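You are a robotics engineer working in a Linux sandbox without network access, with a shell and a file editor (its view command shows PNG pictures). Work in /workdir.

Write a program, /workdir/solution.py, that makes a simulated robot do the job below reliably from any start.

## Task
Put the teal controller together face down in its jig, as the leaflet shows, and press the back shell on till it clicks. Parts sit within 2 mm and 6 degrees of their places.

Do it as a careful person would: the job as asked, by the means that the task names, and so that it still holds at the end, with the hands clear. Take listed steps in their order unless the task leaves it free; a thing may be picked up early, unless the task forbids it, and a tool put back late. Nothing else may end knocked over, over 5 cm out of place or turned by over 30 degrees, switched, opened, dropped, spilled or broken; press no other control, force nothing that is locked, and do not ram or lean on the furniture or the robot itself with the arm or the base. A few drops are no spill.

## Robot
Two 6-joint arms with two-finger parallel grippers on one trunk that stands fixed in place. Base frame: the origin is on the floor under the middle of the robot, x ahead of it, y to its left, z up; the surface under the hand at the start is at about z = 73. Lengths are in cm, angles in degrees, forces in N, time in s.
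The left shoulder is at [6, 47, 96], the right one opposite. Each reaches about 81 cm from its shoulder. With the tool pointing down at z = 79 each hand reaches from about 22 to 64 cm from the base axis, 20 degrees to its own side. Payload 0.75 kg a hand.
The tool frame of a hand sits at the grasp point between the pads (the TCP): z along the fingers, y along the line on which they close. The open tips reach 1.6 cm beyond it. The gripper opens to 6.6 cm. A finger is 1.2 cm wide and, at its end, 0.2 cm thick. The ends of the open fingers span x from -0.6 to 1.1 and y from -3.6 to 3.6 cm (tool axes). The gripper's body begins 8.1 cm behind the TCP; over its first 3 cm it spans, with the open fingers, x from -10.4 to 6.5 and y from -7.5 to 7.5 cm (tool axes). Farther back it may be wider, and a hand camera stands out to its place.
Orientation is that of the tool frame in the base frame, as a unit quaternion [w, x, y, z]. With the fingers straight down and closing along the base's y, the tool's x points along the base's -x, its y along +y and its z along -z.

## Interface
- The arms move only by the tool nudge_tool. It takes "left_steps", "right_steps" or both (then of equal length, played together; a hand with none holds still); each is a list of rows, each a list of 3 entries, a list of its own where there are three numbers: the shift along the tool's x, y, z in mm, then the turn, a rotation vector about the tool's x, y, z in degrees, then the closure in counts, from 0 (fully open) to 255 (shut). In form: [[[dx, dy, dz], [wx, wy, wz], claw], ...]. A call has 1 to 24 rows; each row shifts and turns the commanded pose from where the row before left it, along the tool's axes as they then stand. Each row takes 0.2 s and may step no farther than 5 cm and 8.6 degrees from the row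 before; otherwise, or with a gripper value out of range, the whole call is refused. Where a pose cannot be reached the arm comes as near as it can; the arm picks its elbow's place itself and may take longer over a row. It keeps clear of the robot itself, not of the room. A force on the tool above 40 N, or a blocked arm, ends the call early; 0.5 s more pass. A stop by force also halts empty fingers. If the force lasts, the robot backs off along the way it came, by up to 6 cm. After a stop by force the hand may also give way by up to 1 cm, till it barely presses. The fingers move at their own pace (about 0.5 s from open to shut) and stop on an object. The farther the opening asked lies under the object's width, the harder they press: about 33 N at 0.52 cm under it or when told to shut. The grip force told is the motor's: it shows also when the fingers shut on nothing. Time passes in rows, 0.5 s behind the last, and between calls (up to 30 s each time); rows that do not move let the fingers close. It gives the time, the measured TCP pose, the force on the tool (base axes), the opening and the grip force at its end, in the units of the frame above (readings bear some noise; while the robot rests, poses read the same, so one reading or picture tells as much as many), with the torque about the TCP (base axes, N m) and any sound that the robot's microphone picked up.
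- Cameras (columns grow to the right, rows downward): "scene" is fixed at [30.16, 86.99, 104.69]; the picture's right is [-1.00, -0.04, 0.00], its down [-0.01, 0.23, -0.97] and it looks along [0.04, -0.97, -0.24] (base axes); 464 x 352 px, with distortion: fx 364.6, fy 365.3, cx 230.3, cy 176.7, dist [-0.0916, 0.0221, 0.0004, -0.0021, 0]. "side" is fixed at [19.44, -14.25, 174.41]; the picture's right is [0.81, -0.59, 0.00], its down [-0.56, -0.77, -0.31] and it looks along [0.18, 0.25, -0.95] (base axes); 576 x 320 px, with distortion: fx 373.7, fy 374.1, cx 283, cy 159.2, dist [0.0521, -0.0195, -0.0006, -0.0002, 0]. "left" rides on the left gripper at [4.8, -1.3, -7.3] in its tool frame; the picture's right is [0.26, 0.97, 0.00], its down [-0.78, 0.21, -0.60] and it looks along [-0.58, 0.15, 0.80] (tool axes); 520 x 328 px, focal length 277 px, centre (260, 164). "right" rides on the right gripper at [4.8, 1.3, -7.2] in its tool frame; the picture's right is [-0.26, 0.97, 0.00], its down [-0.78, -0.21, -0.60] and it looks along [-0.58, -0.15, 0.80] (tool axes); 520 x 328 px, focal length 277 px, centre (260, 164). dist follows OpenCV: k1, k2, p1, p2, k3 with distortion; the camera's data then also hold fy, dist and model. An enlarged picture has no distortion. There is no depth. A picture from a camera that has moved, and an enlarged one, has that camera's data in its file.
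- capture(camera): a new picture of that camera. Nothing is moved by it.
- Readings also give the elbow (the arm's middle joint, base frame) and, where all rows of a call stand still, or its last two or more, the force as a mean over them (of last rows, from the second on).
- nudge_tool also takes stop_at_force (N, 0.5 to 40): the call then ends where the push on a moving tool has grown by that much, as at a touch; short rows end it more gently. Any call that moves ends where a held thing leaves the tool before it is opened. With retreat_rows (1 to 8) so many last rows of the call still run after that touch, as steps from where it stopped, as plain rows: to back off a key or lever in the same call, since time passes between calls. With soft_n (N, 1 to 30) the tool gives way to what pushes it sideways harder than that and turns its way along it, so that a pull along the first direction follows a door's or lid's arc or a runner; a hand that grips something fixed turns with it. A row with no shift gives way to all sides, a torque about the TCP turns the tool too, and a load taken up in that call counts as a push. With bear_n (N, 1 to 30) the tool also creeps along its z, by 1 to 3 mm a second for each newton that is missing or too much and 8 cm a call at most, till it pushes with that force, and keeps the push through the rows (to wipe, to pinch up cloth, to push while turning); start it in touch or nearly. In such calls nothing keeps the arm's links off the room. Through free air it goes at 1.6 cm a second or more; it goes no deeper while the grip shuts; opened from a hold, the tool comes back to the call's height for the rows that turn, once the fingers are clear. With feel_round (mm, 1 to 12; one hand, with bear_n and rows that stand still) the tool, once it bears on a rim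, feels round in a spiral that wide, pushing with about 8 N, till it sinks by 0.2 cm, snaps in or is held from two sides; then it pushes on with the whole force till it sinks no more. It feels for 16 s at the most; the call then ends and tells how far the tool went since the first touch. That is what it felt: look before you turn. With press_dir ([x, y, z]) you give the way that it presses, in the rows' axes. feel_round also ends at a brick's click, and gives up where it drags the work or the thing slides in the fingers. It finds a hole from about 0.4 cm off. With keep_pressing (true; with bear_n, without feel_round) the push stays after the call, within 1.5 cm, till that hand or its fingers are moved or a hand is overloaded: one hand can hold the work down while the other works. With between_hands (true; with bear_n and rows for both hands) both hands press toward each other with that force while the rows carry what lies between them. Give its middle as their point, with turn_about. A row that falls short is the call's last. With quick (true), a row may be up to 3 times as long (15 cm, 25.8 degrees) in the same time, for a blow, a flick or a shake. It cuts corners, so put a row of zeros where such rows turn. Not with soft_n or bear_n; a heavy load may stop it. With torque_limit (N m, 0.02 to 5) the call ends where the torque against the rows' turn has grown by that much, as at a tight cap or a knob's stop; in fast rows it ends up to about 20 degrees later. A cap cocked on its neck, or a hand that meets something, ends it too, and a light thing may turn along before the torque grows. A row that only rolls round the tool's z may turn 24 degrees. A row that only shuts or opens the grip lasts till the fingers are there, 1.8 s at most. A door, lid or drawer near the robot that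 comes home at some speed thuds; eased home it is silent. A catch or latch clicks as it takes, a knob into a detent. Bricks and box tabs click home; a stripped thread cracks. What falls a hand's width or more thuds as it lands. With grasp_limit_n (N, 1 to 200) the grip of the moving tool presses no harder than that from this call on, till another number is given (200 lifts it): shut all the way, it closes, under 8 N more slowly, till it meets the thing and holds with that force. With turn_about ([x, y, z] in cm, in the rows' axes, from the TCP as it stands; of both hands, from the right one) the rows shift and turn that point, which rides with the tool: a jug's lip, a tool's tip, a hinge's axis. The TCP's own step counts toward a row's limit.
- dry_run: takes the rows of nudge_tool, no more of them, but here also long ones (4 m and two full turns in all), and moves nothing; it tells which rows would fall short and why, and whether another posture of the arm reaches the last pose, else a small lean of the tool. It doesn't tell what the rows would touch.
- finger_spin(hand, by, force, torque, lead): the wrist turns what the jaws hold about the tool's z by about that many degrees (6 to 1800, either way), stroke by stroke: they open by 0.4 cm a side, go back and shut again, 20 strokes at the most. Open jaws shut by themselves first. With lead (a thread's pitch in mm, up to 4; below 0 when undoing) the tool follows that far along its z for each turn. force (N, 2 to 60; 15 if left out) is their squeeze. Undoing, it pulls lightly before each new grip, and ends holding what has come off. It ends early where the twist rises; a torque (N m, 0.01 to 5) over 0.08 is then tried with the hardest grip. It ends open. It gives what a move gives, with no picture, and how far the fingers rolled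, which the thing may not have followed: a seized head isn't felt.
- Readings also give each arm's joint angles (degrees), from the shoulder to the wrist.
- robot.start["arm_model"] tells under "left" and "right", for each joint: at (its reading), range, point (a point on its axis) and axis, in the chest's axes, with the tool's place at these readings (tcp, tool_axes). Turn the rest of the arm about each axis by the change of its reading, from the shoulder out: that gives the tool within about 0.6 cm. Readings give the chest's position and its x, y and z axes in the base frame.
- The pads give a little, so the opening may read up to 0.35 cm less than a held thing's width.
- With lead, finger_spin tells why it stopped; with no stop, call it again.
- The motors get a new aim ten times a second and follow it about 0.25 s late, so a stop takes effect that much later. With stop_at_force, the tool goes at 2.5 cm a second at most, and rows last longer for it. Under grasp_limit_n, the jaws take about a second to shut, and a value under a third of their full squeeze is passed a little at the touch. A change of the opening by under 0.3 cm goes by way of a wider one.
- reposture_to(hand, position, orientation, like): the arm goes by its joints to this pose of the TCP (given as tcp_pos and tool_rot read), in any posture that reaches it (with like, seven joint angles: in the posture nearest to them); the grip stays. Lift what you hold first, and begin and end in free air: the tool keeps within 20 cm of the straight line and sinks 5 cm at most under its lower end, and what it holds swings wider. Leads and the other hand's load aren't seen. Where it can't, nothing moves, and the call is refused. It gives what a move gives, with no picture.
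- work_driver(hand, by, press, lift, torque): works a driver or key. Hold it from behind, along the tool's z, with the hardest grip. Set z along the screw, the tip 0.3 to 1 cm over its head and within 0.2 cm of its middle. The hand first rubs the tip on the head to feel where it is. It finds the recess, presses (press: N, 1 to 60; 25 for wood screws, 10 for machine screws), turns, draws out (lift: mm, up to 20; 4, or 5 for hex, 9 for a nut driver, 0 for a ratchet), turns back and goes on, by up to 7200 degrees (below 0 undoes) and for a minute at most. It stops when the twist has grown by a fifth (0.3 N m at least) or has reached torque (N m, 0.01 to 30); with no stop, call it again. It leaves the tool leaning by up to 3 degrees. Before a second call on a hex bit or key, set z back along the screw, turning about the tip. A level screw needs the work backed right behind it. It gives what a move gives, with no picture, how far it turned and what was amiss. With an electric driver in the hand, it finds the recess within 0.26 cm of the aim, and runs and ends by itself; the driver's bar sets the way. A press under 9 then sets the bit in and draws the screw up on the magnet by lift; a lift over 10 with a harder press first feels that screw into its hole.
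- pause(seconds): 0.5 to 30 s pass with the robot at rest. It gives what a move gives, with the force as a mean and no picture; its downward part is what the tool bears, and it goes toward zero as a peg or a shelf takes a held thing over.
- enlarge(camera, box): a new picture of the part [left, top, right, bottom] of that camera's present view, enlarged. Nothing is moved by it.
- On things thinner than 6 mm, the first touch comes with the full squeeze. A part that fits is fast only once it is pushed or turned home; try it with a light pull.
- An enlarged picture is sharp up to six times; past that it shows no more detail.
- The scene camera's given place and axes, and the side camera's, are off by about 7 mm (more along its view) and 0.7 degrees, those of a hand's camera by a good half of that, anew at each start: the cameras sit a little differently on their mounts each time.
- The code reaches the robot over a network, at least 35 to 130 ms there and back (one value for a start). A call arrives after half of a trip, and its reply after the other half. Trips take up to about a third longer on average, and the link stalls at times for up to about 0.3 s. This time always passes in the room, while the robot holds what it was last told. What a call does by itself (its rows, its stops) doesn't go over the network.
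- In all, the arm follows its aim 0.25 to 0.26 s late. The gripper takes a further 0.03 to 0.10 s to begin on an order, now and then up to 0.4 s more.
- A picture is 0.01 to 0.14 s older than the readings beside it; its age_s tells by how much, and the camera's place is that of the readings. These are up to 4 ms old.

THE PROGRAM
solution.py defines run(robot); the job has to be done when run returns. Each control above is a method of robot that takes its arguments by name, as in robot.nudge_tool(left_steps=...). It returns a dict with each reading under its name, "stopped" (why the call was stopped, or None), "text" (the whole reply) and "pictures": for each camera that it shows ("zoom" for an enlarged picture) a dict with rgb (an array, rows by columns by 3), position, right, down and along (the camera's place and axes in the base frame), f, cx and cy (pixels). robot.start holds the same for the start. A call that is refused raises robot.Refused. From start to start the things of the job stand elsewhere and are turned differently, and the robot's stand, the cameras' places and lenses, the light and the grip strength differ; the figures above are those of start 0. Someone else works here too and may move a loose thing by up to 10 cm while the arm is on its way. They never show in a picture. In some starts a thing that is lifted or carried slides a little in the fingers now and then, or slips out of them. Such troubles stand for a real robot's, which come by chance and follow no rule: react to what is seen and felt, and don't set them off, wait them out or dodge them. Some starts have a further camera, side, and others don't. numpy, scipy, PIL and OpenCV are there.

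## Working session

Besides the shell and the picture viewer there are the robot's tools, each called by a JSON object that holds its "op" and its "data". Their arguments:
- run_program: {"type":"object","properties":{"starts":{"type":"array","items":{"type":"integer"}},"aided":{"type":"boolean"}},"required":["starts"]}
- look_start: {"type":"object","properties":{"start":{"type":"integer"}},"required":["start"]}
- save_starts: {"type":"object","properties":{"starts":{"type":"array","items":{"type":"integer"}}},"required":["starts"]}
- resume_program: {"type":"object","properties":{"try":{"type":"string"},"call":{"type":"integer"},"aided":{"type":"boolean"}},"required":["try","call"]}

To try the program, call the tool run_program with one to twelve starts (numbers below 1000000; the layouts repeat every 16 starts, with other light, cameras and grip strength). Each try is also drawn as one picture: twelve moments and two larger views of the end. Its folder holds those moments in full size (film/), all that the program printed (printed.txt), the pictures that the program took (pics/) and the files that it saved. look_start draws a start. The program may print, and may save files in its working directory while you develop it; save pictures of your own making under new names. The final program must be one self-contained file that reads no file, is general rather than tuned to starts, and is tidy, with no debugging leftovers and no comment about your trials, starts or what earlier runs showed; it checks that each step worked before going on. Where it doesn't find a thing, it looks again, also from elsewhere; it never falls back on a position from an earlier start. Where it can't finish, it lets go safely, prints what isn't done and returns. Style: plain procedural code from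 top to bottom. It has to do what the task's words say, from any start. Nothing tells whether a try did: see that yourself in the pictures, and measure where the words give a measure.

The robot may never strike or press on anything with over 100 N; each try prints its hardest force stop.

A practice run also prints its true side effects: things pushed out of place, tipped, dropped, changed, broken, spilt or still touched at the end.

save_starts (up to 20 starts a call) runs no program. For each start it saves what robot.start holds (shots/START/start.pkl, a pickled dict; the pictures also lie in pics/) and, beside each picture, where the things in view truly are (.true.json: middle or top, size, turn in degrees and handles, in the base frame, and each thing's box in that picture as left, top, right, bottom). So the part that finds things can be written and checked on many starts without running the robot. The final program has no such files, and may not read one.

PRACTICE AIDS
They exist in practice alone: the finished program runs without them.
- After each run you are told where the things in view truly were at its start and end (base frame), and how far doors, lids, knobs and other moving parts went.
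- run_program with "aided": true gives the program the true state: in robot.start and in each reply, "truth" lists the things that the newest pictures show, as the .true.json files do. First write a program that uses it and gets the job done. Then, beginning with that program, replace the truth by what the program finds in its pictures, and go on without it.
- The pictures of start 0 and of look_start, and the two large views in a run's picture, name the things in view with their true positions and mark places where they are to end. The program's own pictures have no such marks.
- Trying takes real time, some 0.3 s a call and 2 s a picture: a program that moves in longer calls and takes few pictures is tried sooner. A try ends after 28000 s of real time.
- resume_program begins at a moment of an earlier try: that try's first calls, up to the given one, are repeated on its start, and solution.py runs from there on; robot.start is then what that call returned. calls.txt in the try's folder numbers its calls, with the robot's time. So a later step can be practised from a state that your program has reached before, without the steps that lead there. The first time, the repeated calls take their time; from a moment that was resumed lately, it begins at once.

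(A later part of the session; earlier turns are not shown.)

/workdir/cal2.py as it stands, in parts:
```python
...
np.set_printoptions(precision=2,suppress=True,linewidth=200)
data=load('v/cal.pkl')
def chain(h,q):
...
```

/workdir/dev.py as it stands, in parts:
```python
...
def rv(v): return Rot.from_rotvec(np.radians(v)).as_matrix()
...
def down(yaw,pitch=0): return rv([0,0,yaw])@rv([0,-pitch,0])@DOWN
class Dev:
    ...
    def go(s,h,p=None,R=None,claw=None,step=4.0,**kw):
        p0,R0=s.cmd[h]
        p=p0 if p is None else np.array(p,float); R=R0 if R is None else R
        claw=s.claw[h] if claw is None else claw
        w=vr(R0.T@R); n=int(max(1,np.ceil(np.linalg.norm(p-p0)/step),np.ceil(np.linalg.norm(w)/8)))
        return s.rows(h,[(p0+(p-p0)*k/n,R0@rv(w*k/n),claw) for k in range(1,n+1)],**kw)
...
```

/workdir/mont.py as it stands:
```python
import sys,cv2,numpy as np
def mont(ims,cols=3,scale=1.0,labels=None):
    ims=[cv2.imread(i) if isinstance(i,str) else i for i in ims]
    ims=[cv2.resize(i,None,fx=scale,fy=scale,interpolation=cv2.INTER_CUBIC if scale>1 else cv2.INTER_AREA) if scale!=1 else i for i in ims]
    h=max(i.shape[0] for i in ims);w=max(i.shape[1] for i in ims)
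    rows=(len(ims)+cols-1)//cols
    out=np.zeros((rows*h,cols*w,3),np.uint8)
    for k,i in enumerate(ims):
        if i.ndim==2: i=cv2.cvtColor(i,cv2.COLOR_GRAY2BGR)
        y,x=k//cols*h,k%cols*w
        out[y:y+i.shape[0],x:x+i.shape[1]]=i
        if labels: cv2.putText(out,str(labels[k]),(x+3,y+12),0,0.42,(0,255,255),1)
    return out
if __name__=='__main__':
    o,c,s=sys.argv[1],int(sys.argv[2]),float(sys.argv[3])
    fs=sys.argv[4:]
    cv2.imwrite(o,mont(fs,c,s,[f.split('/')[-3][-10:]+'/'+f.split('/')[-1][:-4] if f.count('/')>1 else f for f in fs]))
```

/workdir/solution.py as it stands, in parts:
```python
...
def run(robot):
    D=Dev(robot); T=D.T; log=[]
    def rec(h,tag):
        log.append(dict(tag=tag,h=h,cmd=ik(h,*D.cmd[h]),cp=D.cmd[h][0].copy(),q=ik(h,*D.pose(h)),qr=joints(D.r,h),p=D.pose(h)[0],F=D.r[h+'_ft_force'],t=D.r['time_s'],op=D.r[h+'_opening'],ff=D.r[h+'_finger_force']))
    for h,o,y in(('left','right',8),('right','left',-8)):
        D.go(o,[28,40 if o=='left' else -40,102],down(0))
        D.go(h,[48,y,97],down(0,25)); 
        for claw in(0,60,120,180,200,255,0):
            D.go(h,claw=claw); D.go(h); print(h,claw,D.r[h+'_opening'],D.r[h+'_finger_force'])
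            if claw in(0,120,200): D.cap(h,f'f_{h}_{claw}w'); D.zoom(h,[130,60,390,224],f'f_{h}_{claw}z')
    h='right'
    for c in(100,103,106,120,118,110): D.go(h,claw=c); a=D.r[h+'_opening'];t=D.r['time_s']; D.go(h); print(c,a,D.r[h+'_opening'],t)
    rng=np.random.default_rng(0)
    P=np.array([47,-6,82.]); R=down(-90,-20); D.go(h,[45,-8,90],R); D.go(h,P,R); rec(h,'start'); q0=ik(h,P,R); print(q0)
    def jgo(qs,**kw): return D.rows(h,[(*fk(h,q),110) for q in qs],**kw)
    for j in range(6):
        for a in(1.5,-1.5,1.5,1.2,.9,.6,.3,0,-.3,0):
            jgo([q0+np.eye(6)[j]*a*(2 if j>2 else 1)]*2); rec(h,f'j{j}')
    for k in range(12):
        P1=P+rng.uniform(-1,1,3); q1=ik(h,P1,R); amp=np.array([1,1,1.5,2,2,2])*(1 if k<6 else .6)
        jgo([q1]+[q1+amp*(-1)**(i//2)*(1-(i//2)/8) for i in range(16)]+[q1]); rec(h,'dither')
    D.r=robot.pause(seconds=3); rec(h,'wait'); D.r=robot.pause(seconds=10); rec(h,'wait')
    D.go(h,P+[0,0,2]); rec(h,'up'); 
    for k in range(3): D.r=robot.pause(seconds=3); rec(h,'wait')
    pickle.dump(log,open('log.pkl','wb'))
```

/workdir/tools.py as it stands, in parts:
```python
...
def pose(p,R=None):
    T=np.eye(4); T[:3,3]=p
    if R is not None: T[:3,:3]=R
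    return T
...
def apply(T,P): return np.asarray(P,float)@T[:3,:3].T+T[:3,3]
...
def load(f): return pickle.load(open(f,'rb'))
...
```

```bash
cd /workdir; d=$(ls -d runs/* | tail -1); cat $d/printed.txt | cut -c1-900; python3 mont.py v/a.png 3 1.15 $d/f_*z.png $d/f_left*w.png; python3 - <<EOF
from tools import *
np.set_printoptions(precision=2,suppress=True,linewidth=200)
L=load('$d/log.pkl'); q0=L[0]['cmd']; print('start',L[0]['q']-q0)
for j in range(6):
    E=[l for l in L if l['tag']==f'j{j}']; print(j,'cmd',np.array([l['cmd'][j]-q0[j] for l in E]),'\n  err',np.array([l['q'][j]-l['cmd'][j] for l in E]))
for l in L:
    if l['tag'] in('dither','wait','up'): print(l['tag'],l['q']-l['cmd'],l['p']-l['cp'],l['F'])
EOF
```

```text
left 0 6.6 0.2
left 60 5.0 0.1
left 120 3.5 0.1
left 180 1.9 0.0
left 200 1.39 0.0
left 255 0.0 18.8
left 0 6.56 0.1
right 0 6.6 0.0
right 60 5.0 0.0
right 120 3.5 0.0
right 180 1.9 0.1
right 200 1.39 0.0
right 255 0.0 19.0
right 0 6.56 0.1
100 3.98 3.98 34.5
103 3.98 3.98 36.1
106 3.88 3.88 38.1
120 3.49 3.49 40.2
118 3.49 3.49 41.7
110 3.77 3.77 43.8
[ 39.80679247  46.13783279  66.86605821  18.62945357  55.3351344
 120.71418523]
Traceback (most recent call last):
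  File "solution.py", line 23, in run
    jgo([q1]+[q1+amp*(-1)**(i//2)*(1-(i//2)/8) for i in range(16)]+[q1]); rec(h,'dither')
    ~~~^^^^^^^^^^^^^^^^^^^^^^^^^^^^^^^^^^^^^^^^^^^^^^^^^^^^^^^^^^^^^^^^^
  File "solution.py", line 17, in jgo
    def jgo(qs,**kw): return D.rows(h,[(*fk(h,q),110) for q in qs],**kw)
                             ~~~~~~^^^^^^^^^^^^^^^^^^^^^^^^^^^^^^^^^^^^^
  File "/workdir/dev.py", line 20, in rows
    s.r=s.robot.nudge_tool(**{h+'_steps':rows[k:k+24]},**kw)
        ~~~~~~~~~~~~~~~~~~^^^^^^^^^^^^^^^^^^^^^^^^^^^^^^^^^^
Refused: row 4 steps farther than a row can; nothing movedTraceback (most recent call last):
  File "<stdin>", line 3, in <module>
  File "/workdir/tools.py", line 20, in load
    def load(f): return pickle.load(open(f,'rb'))
                                    ~~~~^^^^^^^^
FileNotFoundError: [Errno 2] No such file or directory: 'runs/007_start4/log.pkl'
```

View /workdir/v/a.png

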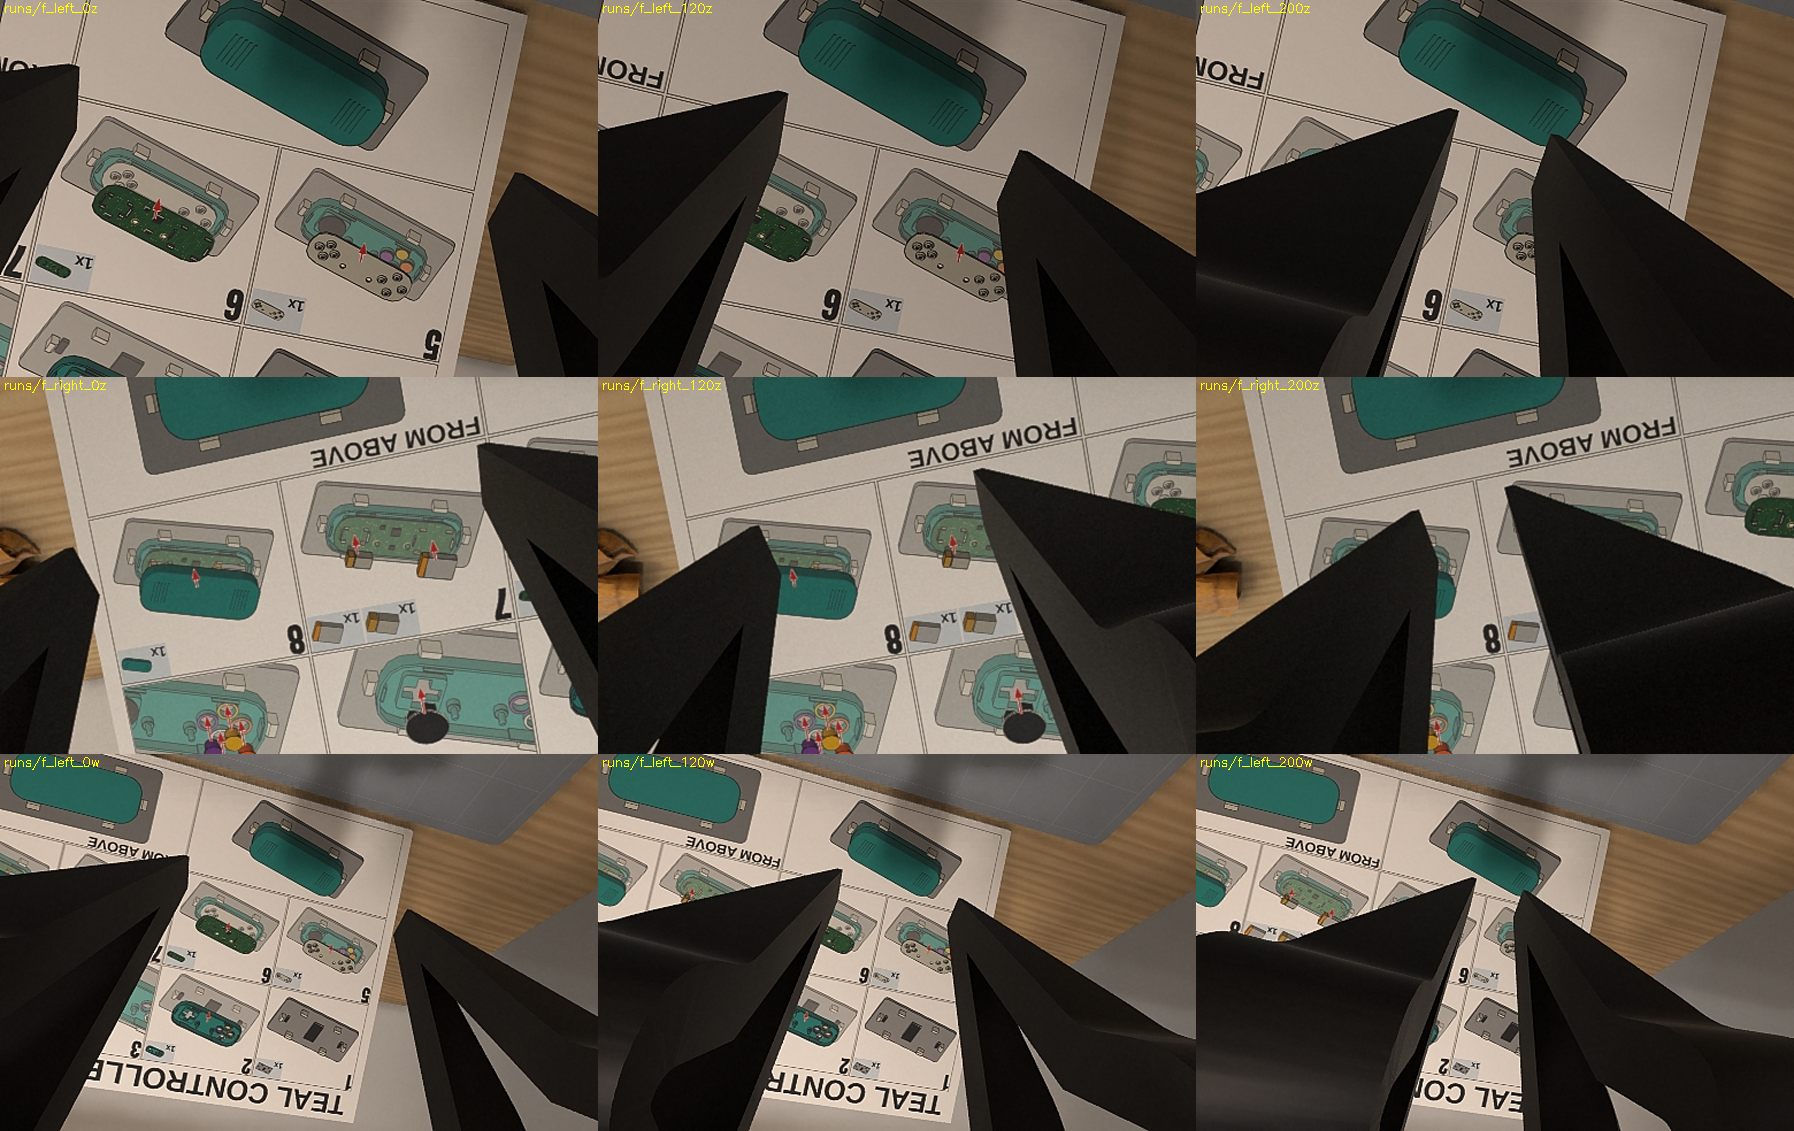

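```bash
cd /workdir; python3 - <<'EOF'
s=open('solution.py').read()
a=s.index("    for h,o,y in"); b=s.index("    rng=")
s=s[:a]+"    h='right'; D.go('left',[28,40,102],down(0))\n"+s[b:]
s=s.replace("np.array([1,1,1.5,2,2,2])*(1 if k<6 else .6)","np.array([.8,.8,-1.2,1.5,1.5,1.5])*(1 if k<6 else .6)")
open('solution.py','w').write(s)
EOF
cat > m5.py <<'EOF'
from m4 import *
np.set_printoptions(precision=3,suppress=True,linewidth=200)
d='runs/007_start4/'
# corners read off the montage (x,y in montage px, scale 1.15): outer-near, inner-near, inner-far for the image-left finger, then the image-right finger
obs={('left',0):[(72,65),(79,66),(77,128),(526,175),(518,173),(489,221)],('left',120):[(779,91),(787,93),(781,153),(1028,152),(1020,151),(997,204)],('left',200):[(1449,109),(1458,111),(1446,170),(1560,137),(1551,135),(1532,190)],
('right',0):[(65,549),(73,548),(99,595),(487,442),(478,444),(483,506)],('right',120):[(751,529),(759,526),(779,578),(984,468),(974,470),(986,530)],('right',200):[(1411,513),(1420,510),(1438,565),(1515,486),(1506,488),(1522,546)]}
pics={k:load(d+f'f_{k[0]}_{k[1]}z.pkl') for k in obs}
cal=load('v/cal.pkl'); M0={}
for h,x in(('left',[.1,-.24,.3,-.25,.06,.11]),('right',[.25,-.07,-.37,.04,.37,.21])):
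    D=cal[h]; M=D[0][2].copy(); M[:3,3]=np.mean([q[2][:3,3] for q in D],0); M0[h]=M@pose(x[:3],rv(x[3:])); print(h,M0[h][:3,3])
def res(x):
    r=[]
    for (h,c),U in obs.items():
        p=pics[h,c]; g=6.6*(1-c/255)/2+x[4]; U=np.array(U,float); U=(U-[598*[0,120,200].index(c),377*(h=='right')])/1.15
        P=np.array([[X,s*Y,Z] for s in(-1,1) for X,Y,Z in((x[0],g+x[3],x[2]),(x[0],g,x[2]),(x[1],g,x[2]))])
        M=pose(x[5:8] if h=='left' else x[8:11])@M0[h]; r.append((pix(p,apply(inv(M),P))-U).ravel())
    return np.r_[np.concatenate(r),x[5:11]/.02]
s=least_squares(res,[.6,-.6,1.6,.2,0,0,0,0,0,0,0]); print(s.x,np.abs(s.fun).max(),s.fun.std())
pickle.dump({h:pose(s.x[5:8] if h=='left' else s.x[8:11])@M0[h] for h in M0},open('v/M.pkl','wb'))
EOF
python3 m5.py
```

```text
left [ 4.883 -1.211 -6.858]
right [ 5.046  1.604 -7.484]
[ 0.84  -0.168  1.588  0.136  0.001 -0.008 -0.015 -0.014  0.008 -0.021  0.014] 2.699714043925553 1.1213073495475325
```

{"op": "run_program", "data": {"starts": [4,21], "aided": true}}

```text
start 4: the program ran to its end; ended at 141 s after 81 calls; force stops 0; side effects: none; picture: runs/008_start4/film.png
truly, at the start (base frame, cm): controller jig middle [47.0, -6.0, 74.5], turned -90.0 degrees; front shell middle [44.0, 8.9, 74.5], turned 4.0 degrees; orange pad button middle [38.2, 25.4, 74.2], turned -31.0 degrees; white pad button middle [31.8, 26.8, 74.2], turned -180.0 degrees; purple pad button middle [28.7, -3.7, 74.2], turned -15.0 degrees; yellow pad button middle [34.7, 18.2, 74.2], turned -51.0 degrees; direction key middle [32.6, 10.1, 74.2], turned -94.0 degrees; rubber key sheet middle [35.5, -4.0, 74.7], turned -94.0 degrees; main board middle [52.5, -25.5, 74.8], turned -97.0 degrees; pouch battery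 middle [46.8, -38.3, 74.0], turned -2.0 degrees; vibration motor middle [51.3, -36.6, 74.1], turned 57.0 degrees; back shell middle [30.6, -26.0, 74.5], turned 124.0 degrees; project mat middle [43.0, -6.0, 73.7], turned -90.0 degrees; controller leaflet middle [69.6, -0.2, 86.3], turned -90.0 degrees
truly, at the end (base frame, cm): controller jig middle [47.0, -6.0, 74.5], turned -90.0 degrees; front shell middle [44.0, 8.9, 74.5], turned 4.0 degrees; orange pad button middle [38.2, 25.4, 74.2], turned -31.0 degrees; white pad button middle [31.8, 26.8, 74.2], turned -180.0 degrees; purple pad button middle [28.7, -3.7, 74.2], turned -15.0 degrees; yellow pad button middle [34.7, 18.2, 74.2], turned -51.0 degrees; direction key middle [32.6, 10.1, 74.2], turned -94.0 degrees; rubber key sheet middle [35.5, -4.0, 74.7], turned -94.0 degrees; main board middle [52.5, -25.5, 74.8], turned -97.0 degrees; pouch battery middle [46.8, -38.3, 74.0], turned -2.0 degrees; vibration motor middle [51.3, -36.6, 74.1], turned 57.0 degrees; back shell middle [30.6, -26.0, 74.5], turned 124.0 degrees; project mat middle [43.0, -6.0, 73.7], turned -90.0 degrees; controller leaflet middle [69.6, -0.2, 86.3], turned -90.0 degrees
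[ 39.80679247  46.13783279  66.86605821  18.62945357  55.3351344
 120.71418523]

start 21: the program ran to its end; ended at 139 s after 81 calls; force stops 0; side effects: none; picture: runs/008_start21/film.png
truly, at the start (base frame, cm): controller jig middle [47.0, -6.0, 74.5], turned -90.0 degrees; front shell middle [53.9, 21.8, 74.5], turned 165.0 degrees; orange pad button middle [32.7, 19.4, 74.2], turned 132.0 degrees; white pad button middle [27.2, 4.1, 74.2], turned 15.0 degrees; purple pad button middle [36.7, 28.3, 74.2], turned -26.0 degrees; yellow pad button middle [41.8, 19.1, 74.2], turned 15.0 degrees; direction key middle [55.5, -7.8, 74.2], turned -166.0 degrees; rubber key sheet middle [35.5, -4.0, 74.7], turned -94.0 degrees; main board middle [52.5, -25.5, 74.8], turned -97.0 degrees; pouch battery middle [30.9, 9.1, 74.0], turned -125.0 degrees; vibration motor middle [44.7, -20.4, 74.1], turned -146.0 degrees; back shell middle [32.9, -33.5, 74.5], turned -108.0 degrees; project mat middle [43.0, -6.0, 73.7], turned -90.0 degrees; controller leaflet middle [70.1, -10.0, 86.3], turned -91.0 degrees
truly, at the end (base frame, cm): controller jig middle [47.0, -6.0, 74.5], turned -90.0 degrees; front shell middle [53.9, 21.8, 74.5], turned 165.0 degrees; orange pad button middle [32.7, 19.4, 74.2], turned 132.0 degrees; white pad button middle [27.2, 4.1, 74.2], turned 15.0 degrees; purple pad button middle [36.7, 28.3, 74.2], turned -26.0 degrees; yellow pad button middle [41.8, 19.1, 74.2], turned 15.0 degrees; direction key middle [55.5, -7.8, 74.2], turned -166.0 degrees; rubber key sheet middle [35.5, -4.0, 74.7], turned -94.0 degrees; main board middle [52.5, -25.5, 74.8], turned -97.0 degrees; pouch battery middle [30.9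, 9.1, 74.0], turned -125.0 degrees; vibration motor middle [44.7, -20.4, 74.1], turned -146.0 degrees; back shell middle [32.9, -33.5, 74.5], turned -108.0 degrees; project mat middle [43.0, -6.0, 73.7], turned -90.0 degrees; controller leaflet middle [70.1, -10.0, 86.3], turned -91.0 degrees
[ 39.80679247  46.13783279  66.86605821  18.62945357  55.3351344
 120.71418523]
```

```bash
cd /workdir; for d in $(ls -d runs/* | tail -2); do ls -la --time-style=full-iso $d/solution.py $d/log.pkl | cut -c30-; python3 - <<EOF
from tools import *
np.set_printoptions(precision=2,suppress=True,linewidth=200)
L=load('$d/log.pkl'); q0=L[0]['cmd']; print('start',L[0]['q']-q0)
for j in range(6):
    E=[l for l in L if l['tag']==f'j{j}']; print(j,'cmd',np.array([l['cmd'][j]-q0[j] for l in E]),'\n  err',np.array([l['q'][j]-l['cmd'][j] for l in E]))
for l in L:
    if l['tag'] in('dither','wait','up'): print(l['tag'],l['q']-l['cmd'],l['p']-l['cp'],l['F'])
EOF
done
```

```text
4 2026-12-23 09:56:37.862105863 +0000 runs/008_start21/log.pkl
6 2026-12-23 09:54:08.645450846 +0000 runs/008_start21/solution.py
start [-0.19 -0.64  0.36 -0.27  0.55  0.48]
0 cmd [ 1.5 -1.5  1.5  1.2  0.9  0.6  0.3  0.  -0.3  0. ] 
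  err [ 0.1  -0.03  0.32  0.21  0.24  0.16  0.28  0.31  0.22 -0.04]
1 cmd [ 1.5 -1.5  1.5  1.2  0.9  0.6  0.3  0.  -0.3  0. ] 
  err [-0.41  1.6  -0.28  0.08  0.42  0.77  1.03  1.28  1.62  1.22]
2 cmd [ 1.5 -1.5  1.5  1.2  0.9  0.6  0.3  0.  -0.3  0. ] 
  err [-0.11 -0.46 -1.22 -1.03 -0.67 -0.46 -0.23 -0.25 -0.32 -0.53]
3 cmd [ 3.  -3.   3.   2.4  1.8  1.2  0.6  0.  -0.6  0. ] 
  err [-0.6   0.06 -0.15  0.31 -0.09  0.27 -0.06 -0.13 -0.05 -0.47]
4 cmd [ 3.  -3.   3.   2.4  1.8  1.2  0.6 -0.  -0.6 -0. ] 
  err [-0.05  0.57 -0.66  0.57  0.41  0.36  0.31  0.34  0.59  0.23]
5 cmd [ 3.  -3.   3.   2.4  1.8  1.2  0.6 -0.  -0.6 -0. ] 
  err [ 0.19  0.6  -0.44  0.1   0.42  0.31  0.84  0.69  0.29 -0.1 ]
dither [ 0.13  0.55 -0.45 -0.21  0.16  0.16] [-0.03  0.08 -0.33] [5.8, 4.2, -1.0]
dither [ 0.04  0.63 -0.12 -0.17 -0.14  0.36] [-0.02 -0.05 -0.58] [4.2, 3.5, -1.3]
dither [ 0.08  0.28 -0.38 -0.15  0.5   0.24] [-0.08  0.02 -0.12] [-2.6, -2.7, -0.3]
dither [ 0.06  0.54 -0.19 -0.31  0.01  0.24] [-0.03 -0.06 -0.48] [3.4, 2.1, -0.7]
dither [ 0.07  0.81 -0.42 -0.2  -0.02  0.28] [ 0.01  0.02 -0.6 ] [6.0, 3.9, -1.6]
dither [-0.08  0.53 -0.5  -0.5   0.33  0.38] [ 0.14 -0.14 -0.31] [4.5, 2.9, 0.1]
dither [-0.04  0.32 -0.27  0.06 -0.04 -0.17] [ 0.08  0.03 -0.17] [-1.8, -0.8, -0.3]
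dither [-0.07  1.31 -0.44 -0.15  0.39  0.03] [-0.11 -0.21 -1.1 ] [3.7, 2.7, -2.5]
dither [-0.06  1.03 -0.11 -0.21 -0.06  0.24] [-0.05 -0.2  -0.98] [4.9, 4.2, -2.0]
dither [ 0.12  0.22 -0.53 -0.32  0.18  0.42] [0.08 0.12 0.04] [-1.1, -0.9, 0.7]
dither [-0.05  0.96 -0.33 -0.4   0.2   0.26] [-0.03 -0.21 -0.83] [0.7, -0.1, -1.2]
dither [ 0.07  0.8  -0.48 -0.45  0.35  0.46] [-0.05 -0.08 -0.6 ] [-4.3, -3.1, -1.2]
wait [ 0.06  0.72 -0.42 -0.42  0.27  0.43] [-0.03 -0.07 -0.54] [-1.1, -1.2, -1.3]
wait [ 0.1   0.68 -0.58 -0.43  0.34  0.51] [-0.   -0.   -0.42] [0.5, 0.6, -0.2]
up [-0.1   1.87 -1.03 -0.24  0.14  0.24] [ 0.16 -0.08 -1.33] [7.3, 5.8, -2.8]
wait [-0.08  1.76 -0.96 -0.23  0.19  0.11] [ 0.12 -0.08 -1.27] [6.3, 5.9, -2.7]
wait [-0.03  1.69 -1.01 -0.27  0.29  0.21] [ 0.09 -0.04 -1.18] [5.3, 4.0, -4.2]
wait [-0.05  1.6  -0.99 -0.28  0.37  0.22] [ 0.09 -0.06 -1.1 ] [5.0, 3.8, -2.3]
4 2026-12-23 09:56:35.376106875 +0000 runs/008_start4/log.pkl
6 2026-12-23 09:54:08.213762437 +0000 runs/008_start4/solution.py
start [-0.26 -0.18 -0.12 -0.26  0.76  0.02]
0 cmd [ 1.5 -1.5  1.5  1.2  0.9  0.6  0.3  0.  -0.3  0. ] 
  err [ 0.06 -0.24  0.23  0.17  0.03  0.11  0.23  0.08  0.19 -0.15]
1 cmd [ 1.5 -1.5  1.5  1.2  0.9  0.6  0.3  0.  -0.3  0. ] 
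  err [-0.43  1.64 -0.45 -0.09  0.23  0.53  0.76  1.02  1.36  1.  ]
2 cmd [ 1.5 -1.5  1.5  1.2  0.9  0.6  0.3  0.  -0.3  0. ] 
  err [-0.23  0.19 -0.38  0.01 -0.05  0.07 -0.12 -0.22 -0.27 -0.48]
3 cmd [ 3.  -3.   3.   2.4  1.8  1.2  0.6  0.  -0.6  0. ] 
  err [-0.62  0.07 -0.54 -0.49 -0.28 -0.12 -0.33 -0.07  0.01 -0.42]
4 cmd [ 3.  -3.   3.   2.4  1.8  1.2  0.6 -0.  -0.6 -0. ] 
  err [-0.45  0.83 -0.45  0.09  0.55  0.43  0.25  0.46  0.78  0.1 ]
5 cmd [ 3.  -3.   3.   2.4  1.8  1.2  0.6  0.  -0.6  0. ] 
  err [-0.25  0.51 -0.12  0.48  0.58  0.38  0.06  0.12  0.44  0.14]
dither [ 0.14  0.47 -0.5  -0.24  0.28  0.22] [-0.03  0.09 -0.23] [4.9, 4.7, 0.5]
dither [ 0.01  0.78 -0.16 -0.53  0.31  0.23] [-0.09 -0.24 -0.76] [0.3, -0.6, -1.2]
dither [-0.04  0.51  0.01 -0.22  0.25  0.03] [-0.11 -0.21 -0.56] [-3.6, -3.0, -1.1]
dither [ 0.02  0.56 -0.2  -0.39  0.39  0.05] [-0.1  -0.17 -0.52] [-0.5, 0.5, 0.8]
dither [ 0.28  0.82  0.12 -0.36 -0.12 -0.02] [-0.31 -0.03 -0.91] [1.7, 2.0, -0.5]
dither [ 0.02  0.71 -0.35 -0.48  0.1   0.39] [ 0.04 -0.11 -0.56] [1.4, 2.1, -1.5]
dither [ 0.01  0.5   0.08 -0.32  0.06 -0.05] [-0.12 -0.19 -0.58] [-2.2, -1.6, 0.2]
dither [-0.05  1.13  0.02 -0.43  0.28  0.14] [-0.21 -0.37 -1.19] [0.3, 0.4, -3.2]
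dither [-0.12  0.86  0.04 -0.18  0.04 -0.24] [-0.07 -0.28 -0.9 ] [7.1, 5.0, -1.0]
dither [-0.04  0.33 -0.25 -0.27  0.43  0.3 ] [-0.02 -0.13 -0.24] [1.5, 1.7, 0.5]
dither [-0.03  1.19 -0.3  -0.41  0.16  0.24] [-0.09 -0.25 -1.08] [7.2, 5.9, -2.0]
dither [ 0.01  0.91 -0.33 -0.32  0.38  0.23] [-0.12 -0.17 -0.79] [-3.7, -3.4, -1.4]
wait [-0.    0.98 -0.66 -0.35  0.65  0.22] [-0.06 -0.13 -0.69] [-2.7, -1.7, -1.3]
wait [-0.01  0.87 -0.7  -0.44  0.54  0.26] [ 0.03 -0.11 -0.56] [-0.4, -0.6, -0.9]
up [-0.05  1.67 -0.8  -0.36  0.11  0.1 ] [ 0.09 -0.11 -1.27] [8.8, 6.9, -2.0]
wait [ 0.    1.53 -0.68 -0.38  0.22  0.1 ] [ 0.   -0.12 -1.21] [7.1, 6.0, -3.4]
wait [ 0.03  1.46 -0.67 -0.4   0.27  0.14] [-0.02 -0.11 -1.15] [5.6, 4.8, -2.6]
wait [ 0.07  1.38 -0.65 -0.55  0.3   0.27] [-0.03 -0.11 -1.09] [5.3, 3.3, -2.5]
```

```bash
cd /workdir && ls && cat dev.py && cat tools.py
```

```text
__pycache__
cal1.py
cal2.py
dev.py
lay.py
m1.py
m2.py
m3.py
m4.py
m5.py
mfit.py
mont.py
pics
runs
shots
solution.py
start0
tools.py
v
import numpy as np, time, os, sys, pickle, cv2
from scipy.spatial.transform import Rotation as Rot
def rot(q): return Rot.from_quat([q[1],q[2],q[3],q[0]]).as_matrix()
def rv(v): return Rot.from_rotvec(np.radians(v)).as_matrix()
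def vr(R): return np.degrees(Rot.from_matrix(R).as_rotvec())
DOWN=np.diag([-1.,1,-1])
def down(yaw,pitch=0): return rv([0,0,yaw])@rv([0,-pitch,0])@DOWN
class Dev:
    def __init__(s,robot):
        s.robot=robot; s.r=robot.start; s.n=0; s.log=[]
        s.cmd={h:[np.array(s.r[h+'_tcp_pos'],float),rot(s.r[h+'_tool_rot'])] for h in('left','right')}
        s.claw={'left':0,'right':0}
        s.T={t['name']:t for t in s.r.get('truth',[])}
    def pose(s,h): return np.array(s.r[h+'_tcp_pos'],float),rot(s.r[h+'_tool_rot'])
    def rows(s,h,way,**kw):
        p,R=s.cmd[h]; rows=[]
        for q,Q,c in way:
            rows.append([(R.T@(q-p)*10).tolist(),vr(R.T@Q).tolist(),int(c)]); p,R=q,Q
        for k in range(0,len(rows),24):
            s.r=s.robot.nudge_tool(**{h+'_steps':rows[k:k+24]},**kw)
            if s.r['stopped']: print('STOP',s.r['stopped']); s.cmd[h]=list(s.pose(h)); return s.r
        s.cmd[h]=[np.array(p),R]; s.claw[h]=c
        return s.r
    def go(s,h,p=None,R=None,claw=None,step=4.0,**kw):
        p0,R0=s.cmd[h]
        p=p0 if p is None else np.array(p,float); R=R0 if R is None else R
        claw=s.claw[h] if claw is None else claw
        w=vr(R0.T@R); n=int(max(1,np.ceil(np.linalg.norm(p-p0)/step),np.ceil(np.linalg.norm(w)/8)))
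        return s.rows(h,[(p0+(p-p0)*k/n,R0@rv(w*k/n),claw) for k in range(1,n+1)],**kw)
    def keep(s,name,pic,r,box=None):
        d=dict(pic); d['name']=name; d['read']={k:v for k,v in s.r.items() if k not in('pictures','text','truth','arm_model')}; d['truth']=r.get('truth'); d['box']=box
        pickle.dump(d,open(name+'.pkl','wb')); cv2.imwrite(name+'.png',pic['rgb'][...,::-1]); return d
    def cap(s,cam,name):
        r=s.robot.capture(camera=cam); return s.keep(name,r['pictures'][cam],r)
    def zoom(s,cam,box,name):
        r=s.robot.enlarge(camera=cam,box=[int(round(b)) for b in box]); return s.keep(name,r['pictures']['zoom'],r,box)
def proj(pic,P):
    d=np.asarray(P,float)-pic['position']; z=d@pic['along']
    return np.stack([pic['cx']+pic['f']*(d@pic['right'])/z,pic['cy']+pic['f']*(d@pic['down'])/z],-1)
SH={'left':np.array([6,47,96.]),'right':np.array([6,-47,96.])}
SG={'left':np.array([-1,1,1,-1,1,-1.]),'right':np.ones(6)}
LO=np.array([-175,-104,2,-175,-105,-175.]); HI=np.array([175,70,178,175,126,175.])
TOOL=np.array([[0,0,1.],[0,1,0],[-1,0,0]])
def fk(h,q):
    a=SG[h]*q
    R=rv([0,0,a[0]])@rv([0,a[1],0]); p=SH[h]+R@[5.955,0,30]
    R=R@rv([0,a[2]-90,0]); p=p+R@[30,0,0]
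    R=R@rv([a[3],0,0])@rv([0,a[4],0])@rv([a[5],0,0])
    return p+R@[19.975,0,0],R@TOOL
def ik(h,p,R):
    w=p-19.975*R[:,2]-SH[h]; a1=np.degrees(np.arctan2(w[1],w[0])); r=np.hypot(w[0],w[1]); d=np.linalg.norm(w)
    L=np.hypot(5.955,30)
    if d>L+30: return None
    el=np.degrees(np.arctan2(w[2],r)); A=np.degrees(np.arccos((L*L+d*d-900)/(2*L*d))); B=np.degrees(np.arccos((900+d*d-L*L)/(60*d)))
    q2=90-(el+A)-np.degrees(np.arctan2(5.955,30)); q3=90-q2-(el-B)
    M=(rv([0,0,a1])@rv([0,q2+q3-90,0])).T@R@TOOL.T
    e=Rot.from_matrix(M).as_euler('XYX',degrees=True)
    return SG[h]*np.array([a1,q2,q3,*e])
def joints(r,h): return np.delete(np.array(r[h+'_joint angles']),2)
def cam_aim(h,target,dist,yaw,pitch):
    R=down(yaw,pitch); s=-1 if h=='left' else 1
    c=np.array([4.8,1.3*s,-7.25]); v=np.array([-.36,-.1*s,.93])
    return np.asarray(target,float)-R@(c+v*dist),R
def ok(h,p,R):
    q=ik(h,p,R); return q is not None and (q>LO+3).all() and (q<HI-3).all() and q[4]>8
def heading(h,c): return np.degrees(np.arctan2(c[1]-SH[h][1],c[0]-SH[h][0]))
def lowest(P,R):
    pts=np.array([[x,y,z] for x in(-10.4,6.5) for y in(-7.5,7.5) for z in(-8.1,)]+[[x,y,1.6] for x in (-.6,1.1) for y in (-3.6,3.6)])
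    return (pts@R.T+P)[:,2].min()
import numpy as np, cv2, pickle, json, glob, os
from dev import *
from mont import mont
def pose(p,R=None):
    T=np.eye(4); T[:3,3]=p
    if R is not None: T[:3,:3]=R
    return T
inv=np.linalg.inv
def apply(T,P): return np.asarray(P,float)@T[:3,:3].T+T[:3,3]
def camT(pic):
    R=np.stack([pic['right'],pic['down'],pic['along']],1); u,_,v=np.linalg.svd(R)
    return pose(pic['position'],u@v)
def pix(pic,C): return np.stack([pic['cx']+pic['f']*C[...,0]/C[...,2],pic['cy']+pic['f']*C[...,1]/C[...,2]],-1)
def truth(s):
    T={}
    for f in glob.glob(f'/workdir/shots/{s}/pics/*.true.json'):
        for t in json.load(open(f))['things']: T[t['name']]=t
    return T
def tpose(t): return pose([t['centre'][0],t['centre'][1],t['foot_top_z'][0]],rv([0,0,t['yaw']]))
def load(f): return pickle.load(open(f,'rb'))
def rectify(pic,Tco,z,hx,hy,s,grid=True,gain=None):
    xs=np.arange(-hx*s,hx*s)/s; ys=-np.arange(-hy*s,hy*s)/s
    X,Y=np.meshgrid(xs,ys); u=pix(pic,apply(Tco,np.stack([X,Y,X*0+z],-1))).astype('f4')-0.5
    im=cv2.remap(np.ascontiguousarray(pic['rgb'][...,::-1]),u[...,0],u[...,1],cv2.INTER_CUBIC)
    if gain: im=(255*(im/255.)**gain).astype('u1')
    if grid:
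        o=im.copy()
        for x in range(-int(hx),int(hx)+1): cv2.line(o,(int((x+hx)*s),0),(int((x+hx)*s),9999),(0,255,255),1); cv2.putText(im,str(x),(int((x+hx)*s)+2,10),0,.4,(0,255,255))
        for y in range(-int(hy),int(hy)+1): cv2.line(o,(0,int((hy-y)*s)),(9999,int((hy-y)*s)),(0,255,255),1); cv2.putText(im,str(y),(2,int((hy-y)*s)-2),0,.4,(0,255,255))
        im=cv2.addWeighted(im,.75,o,.25,0)
    return im
```

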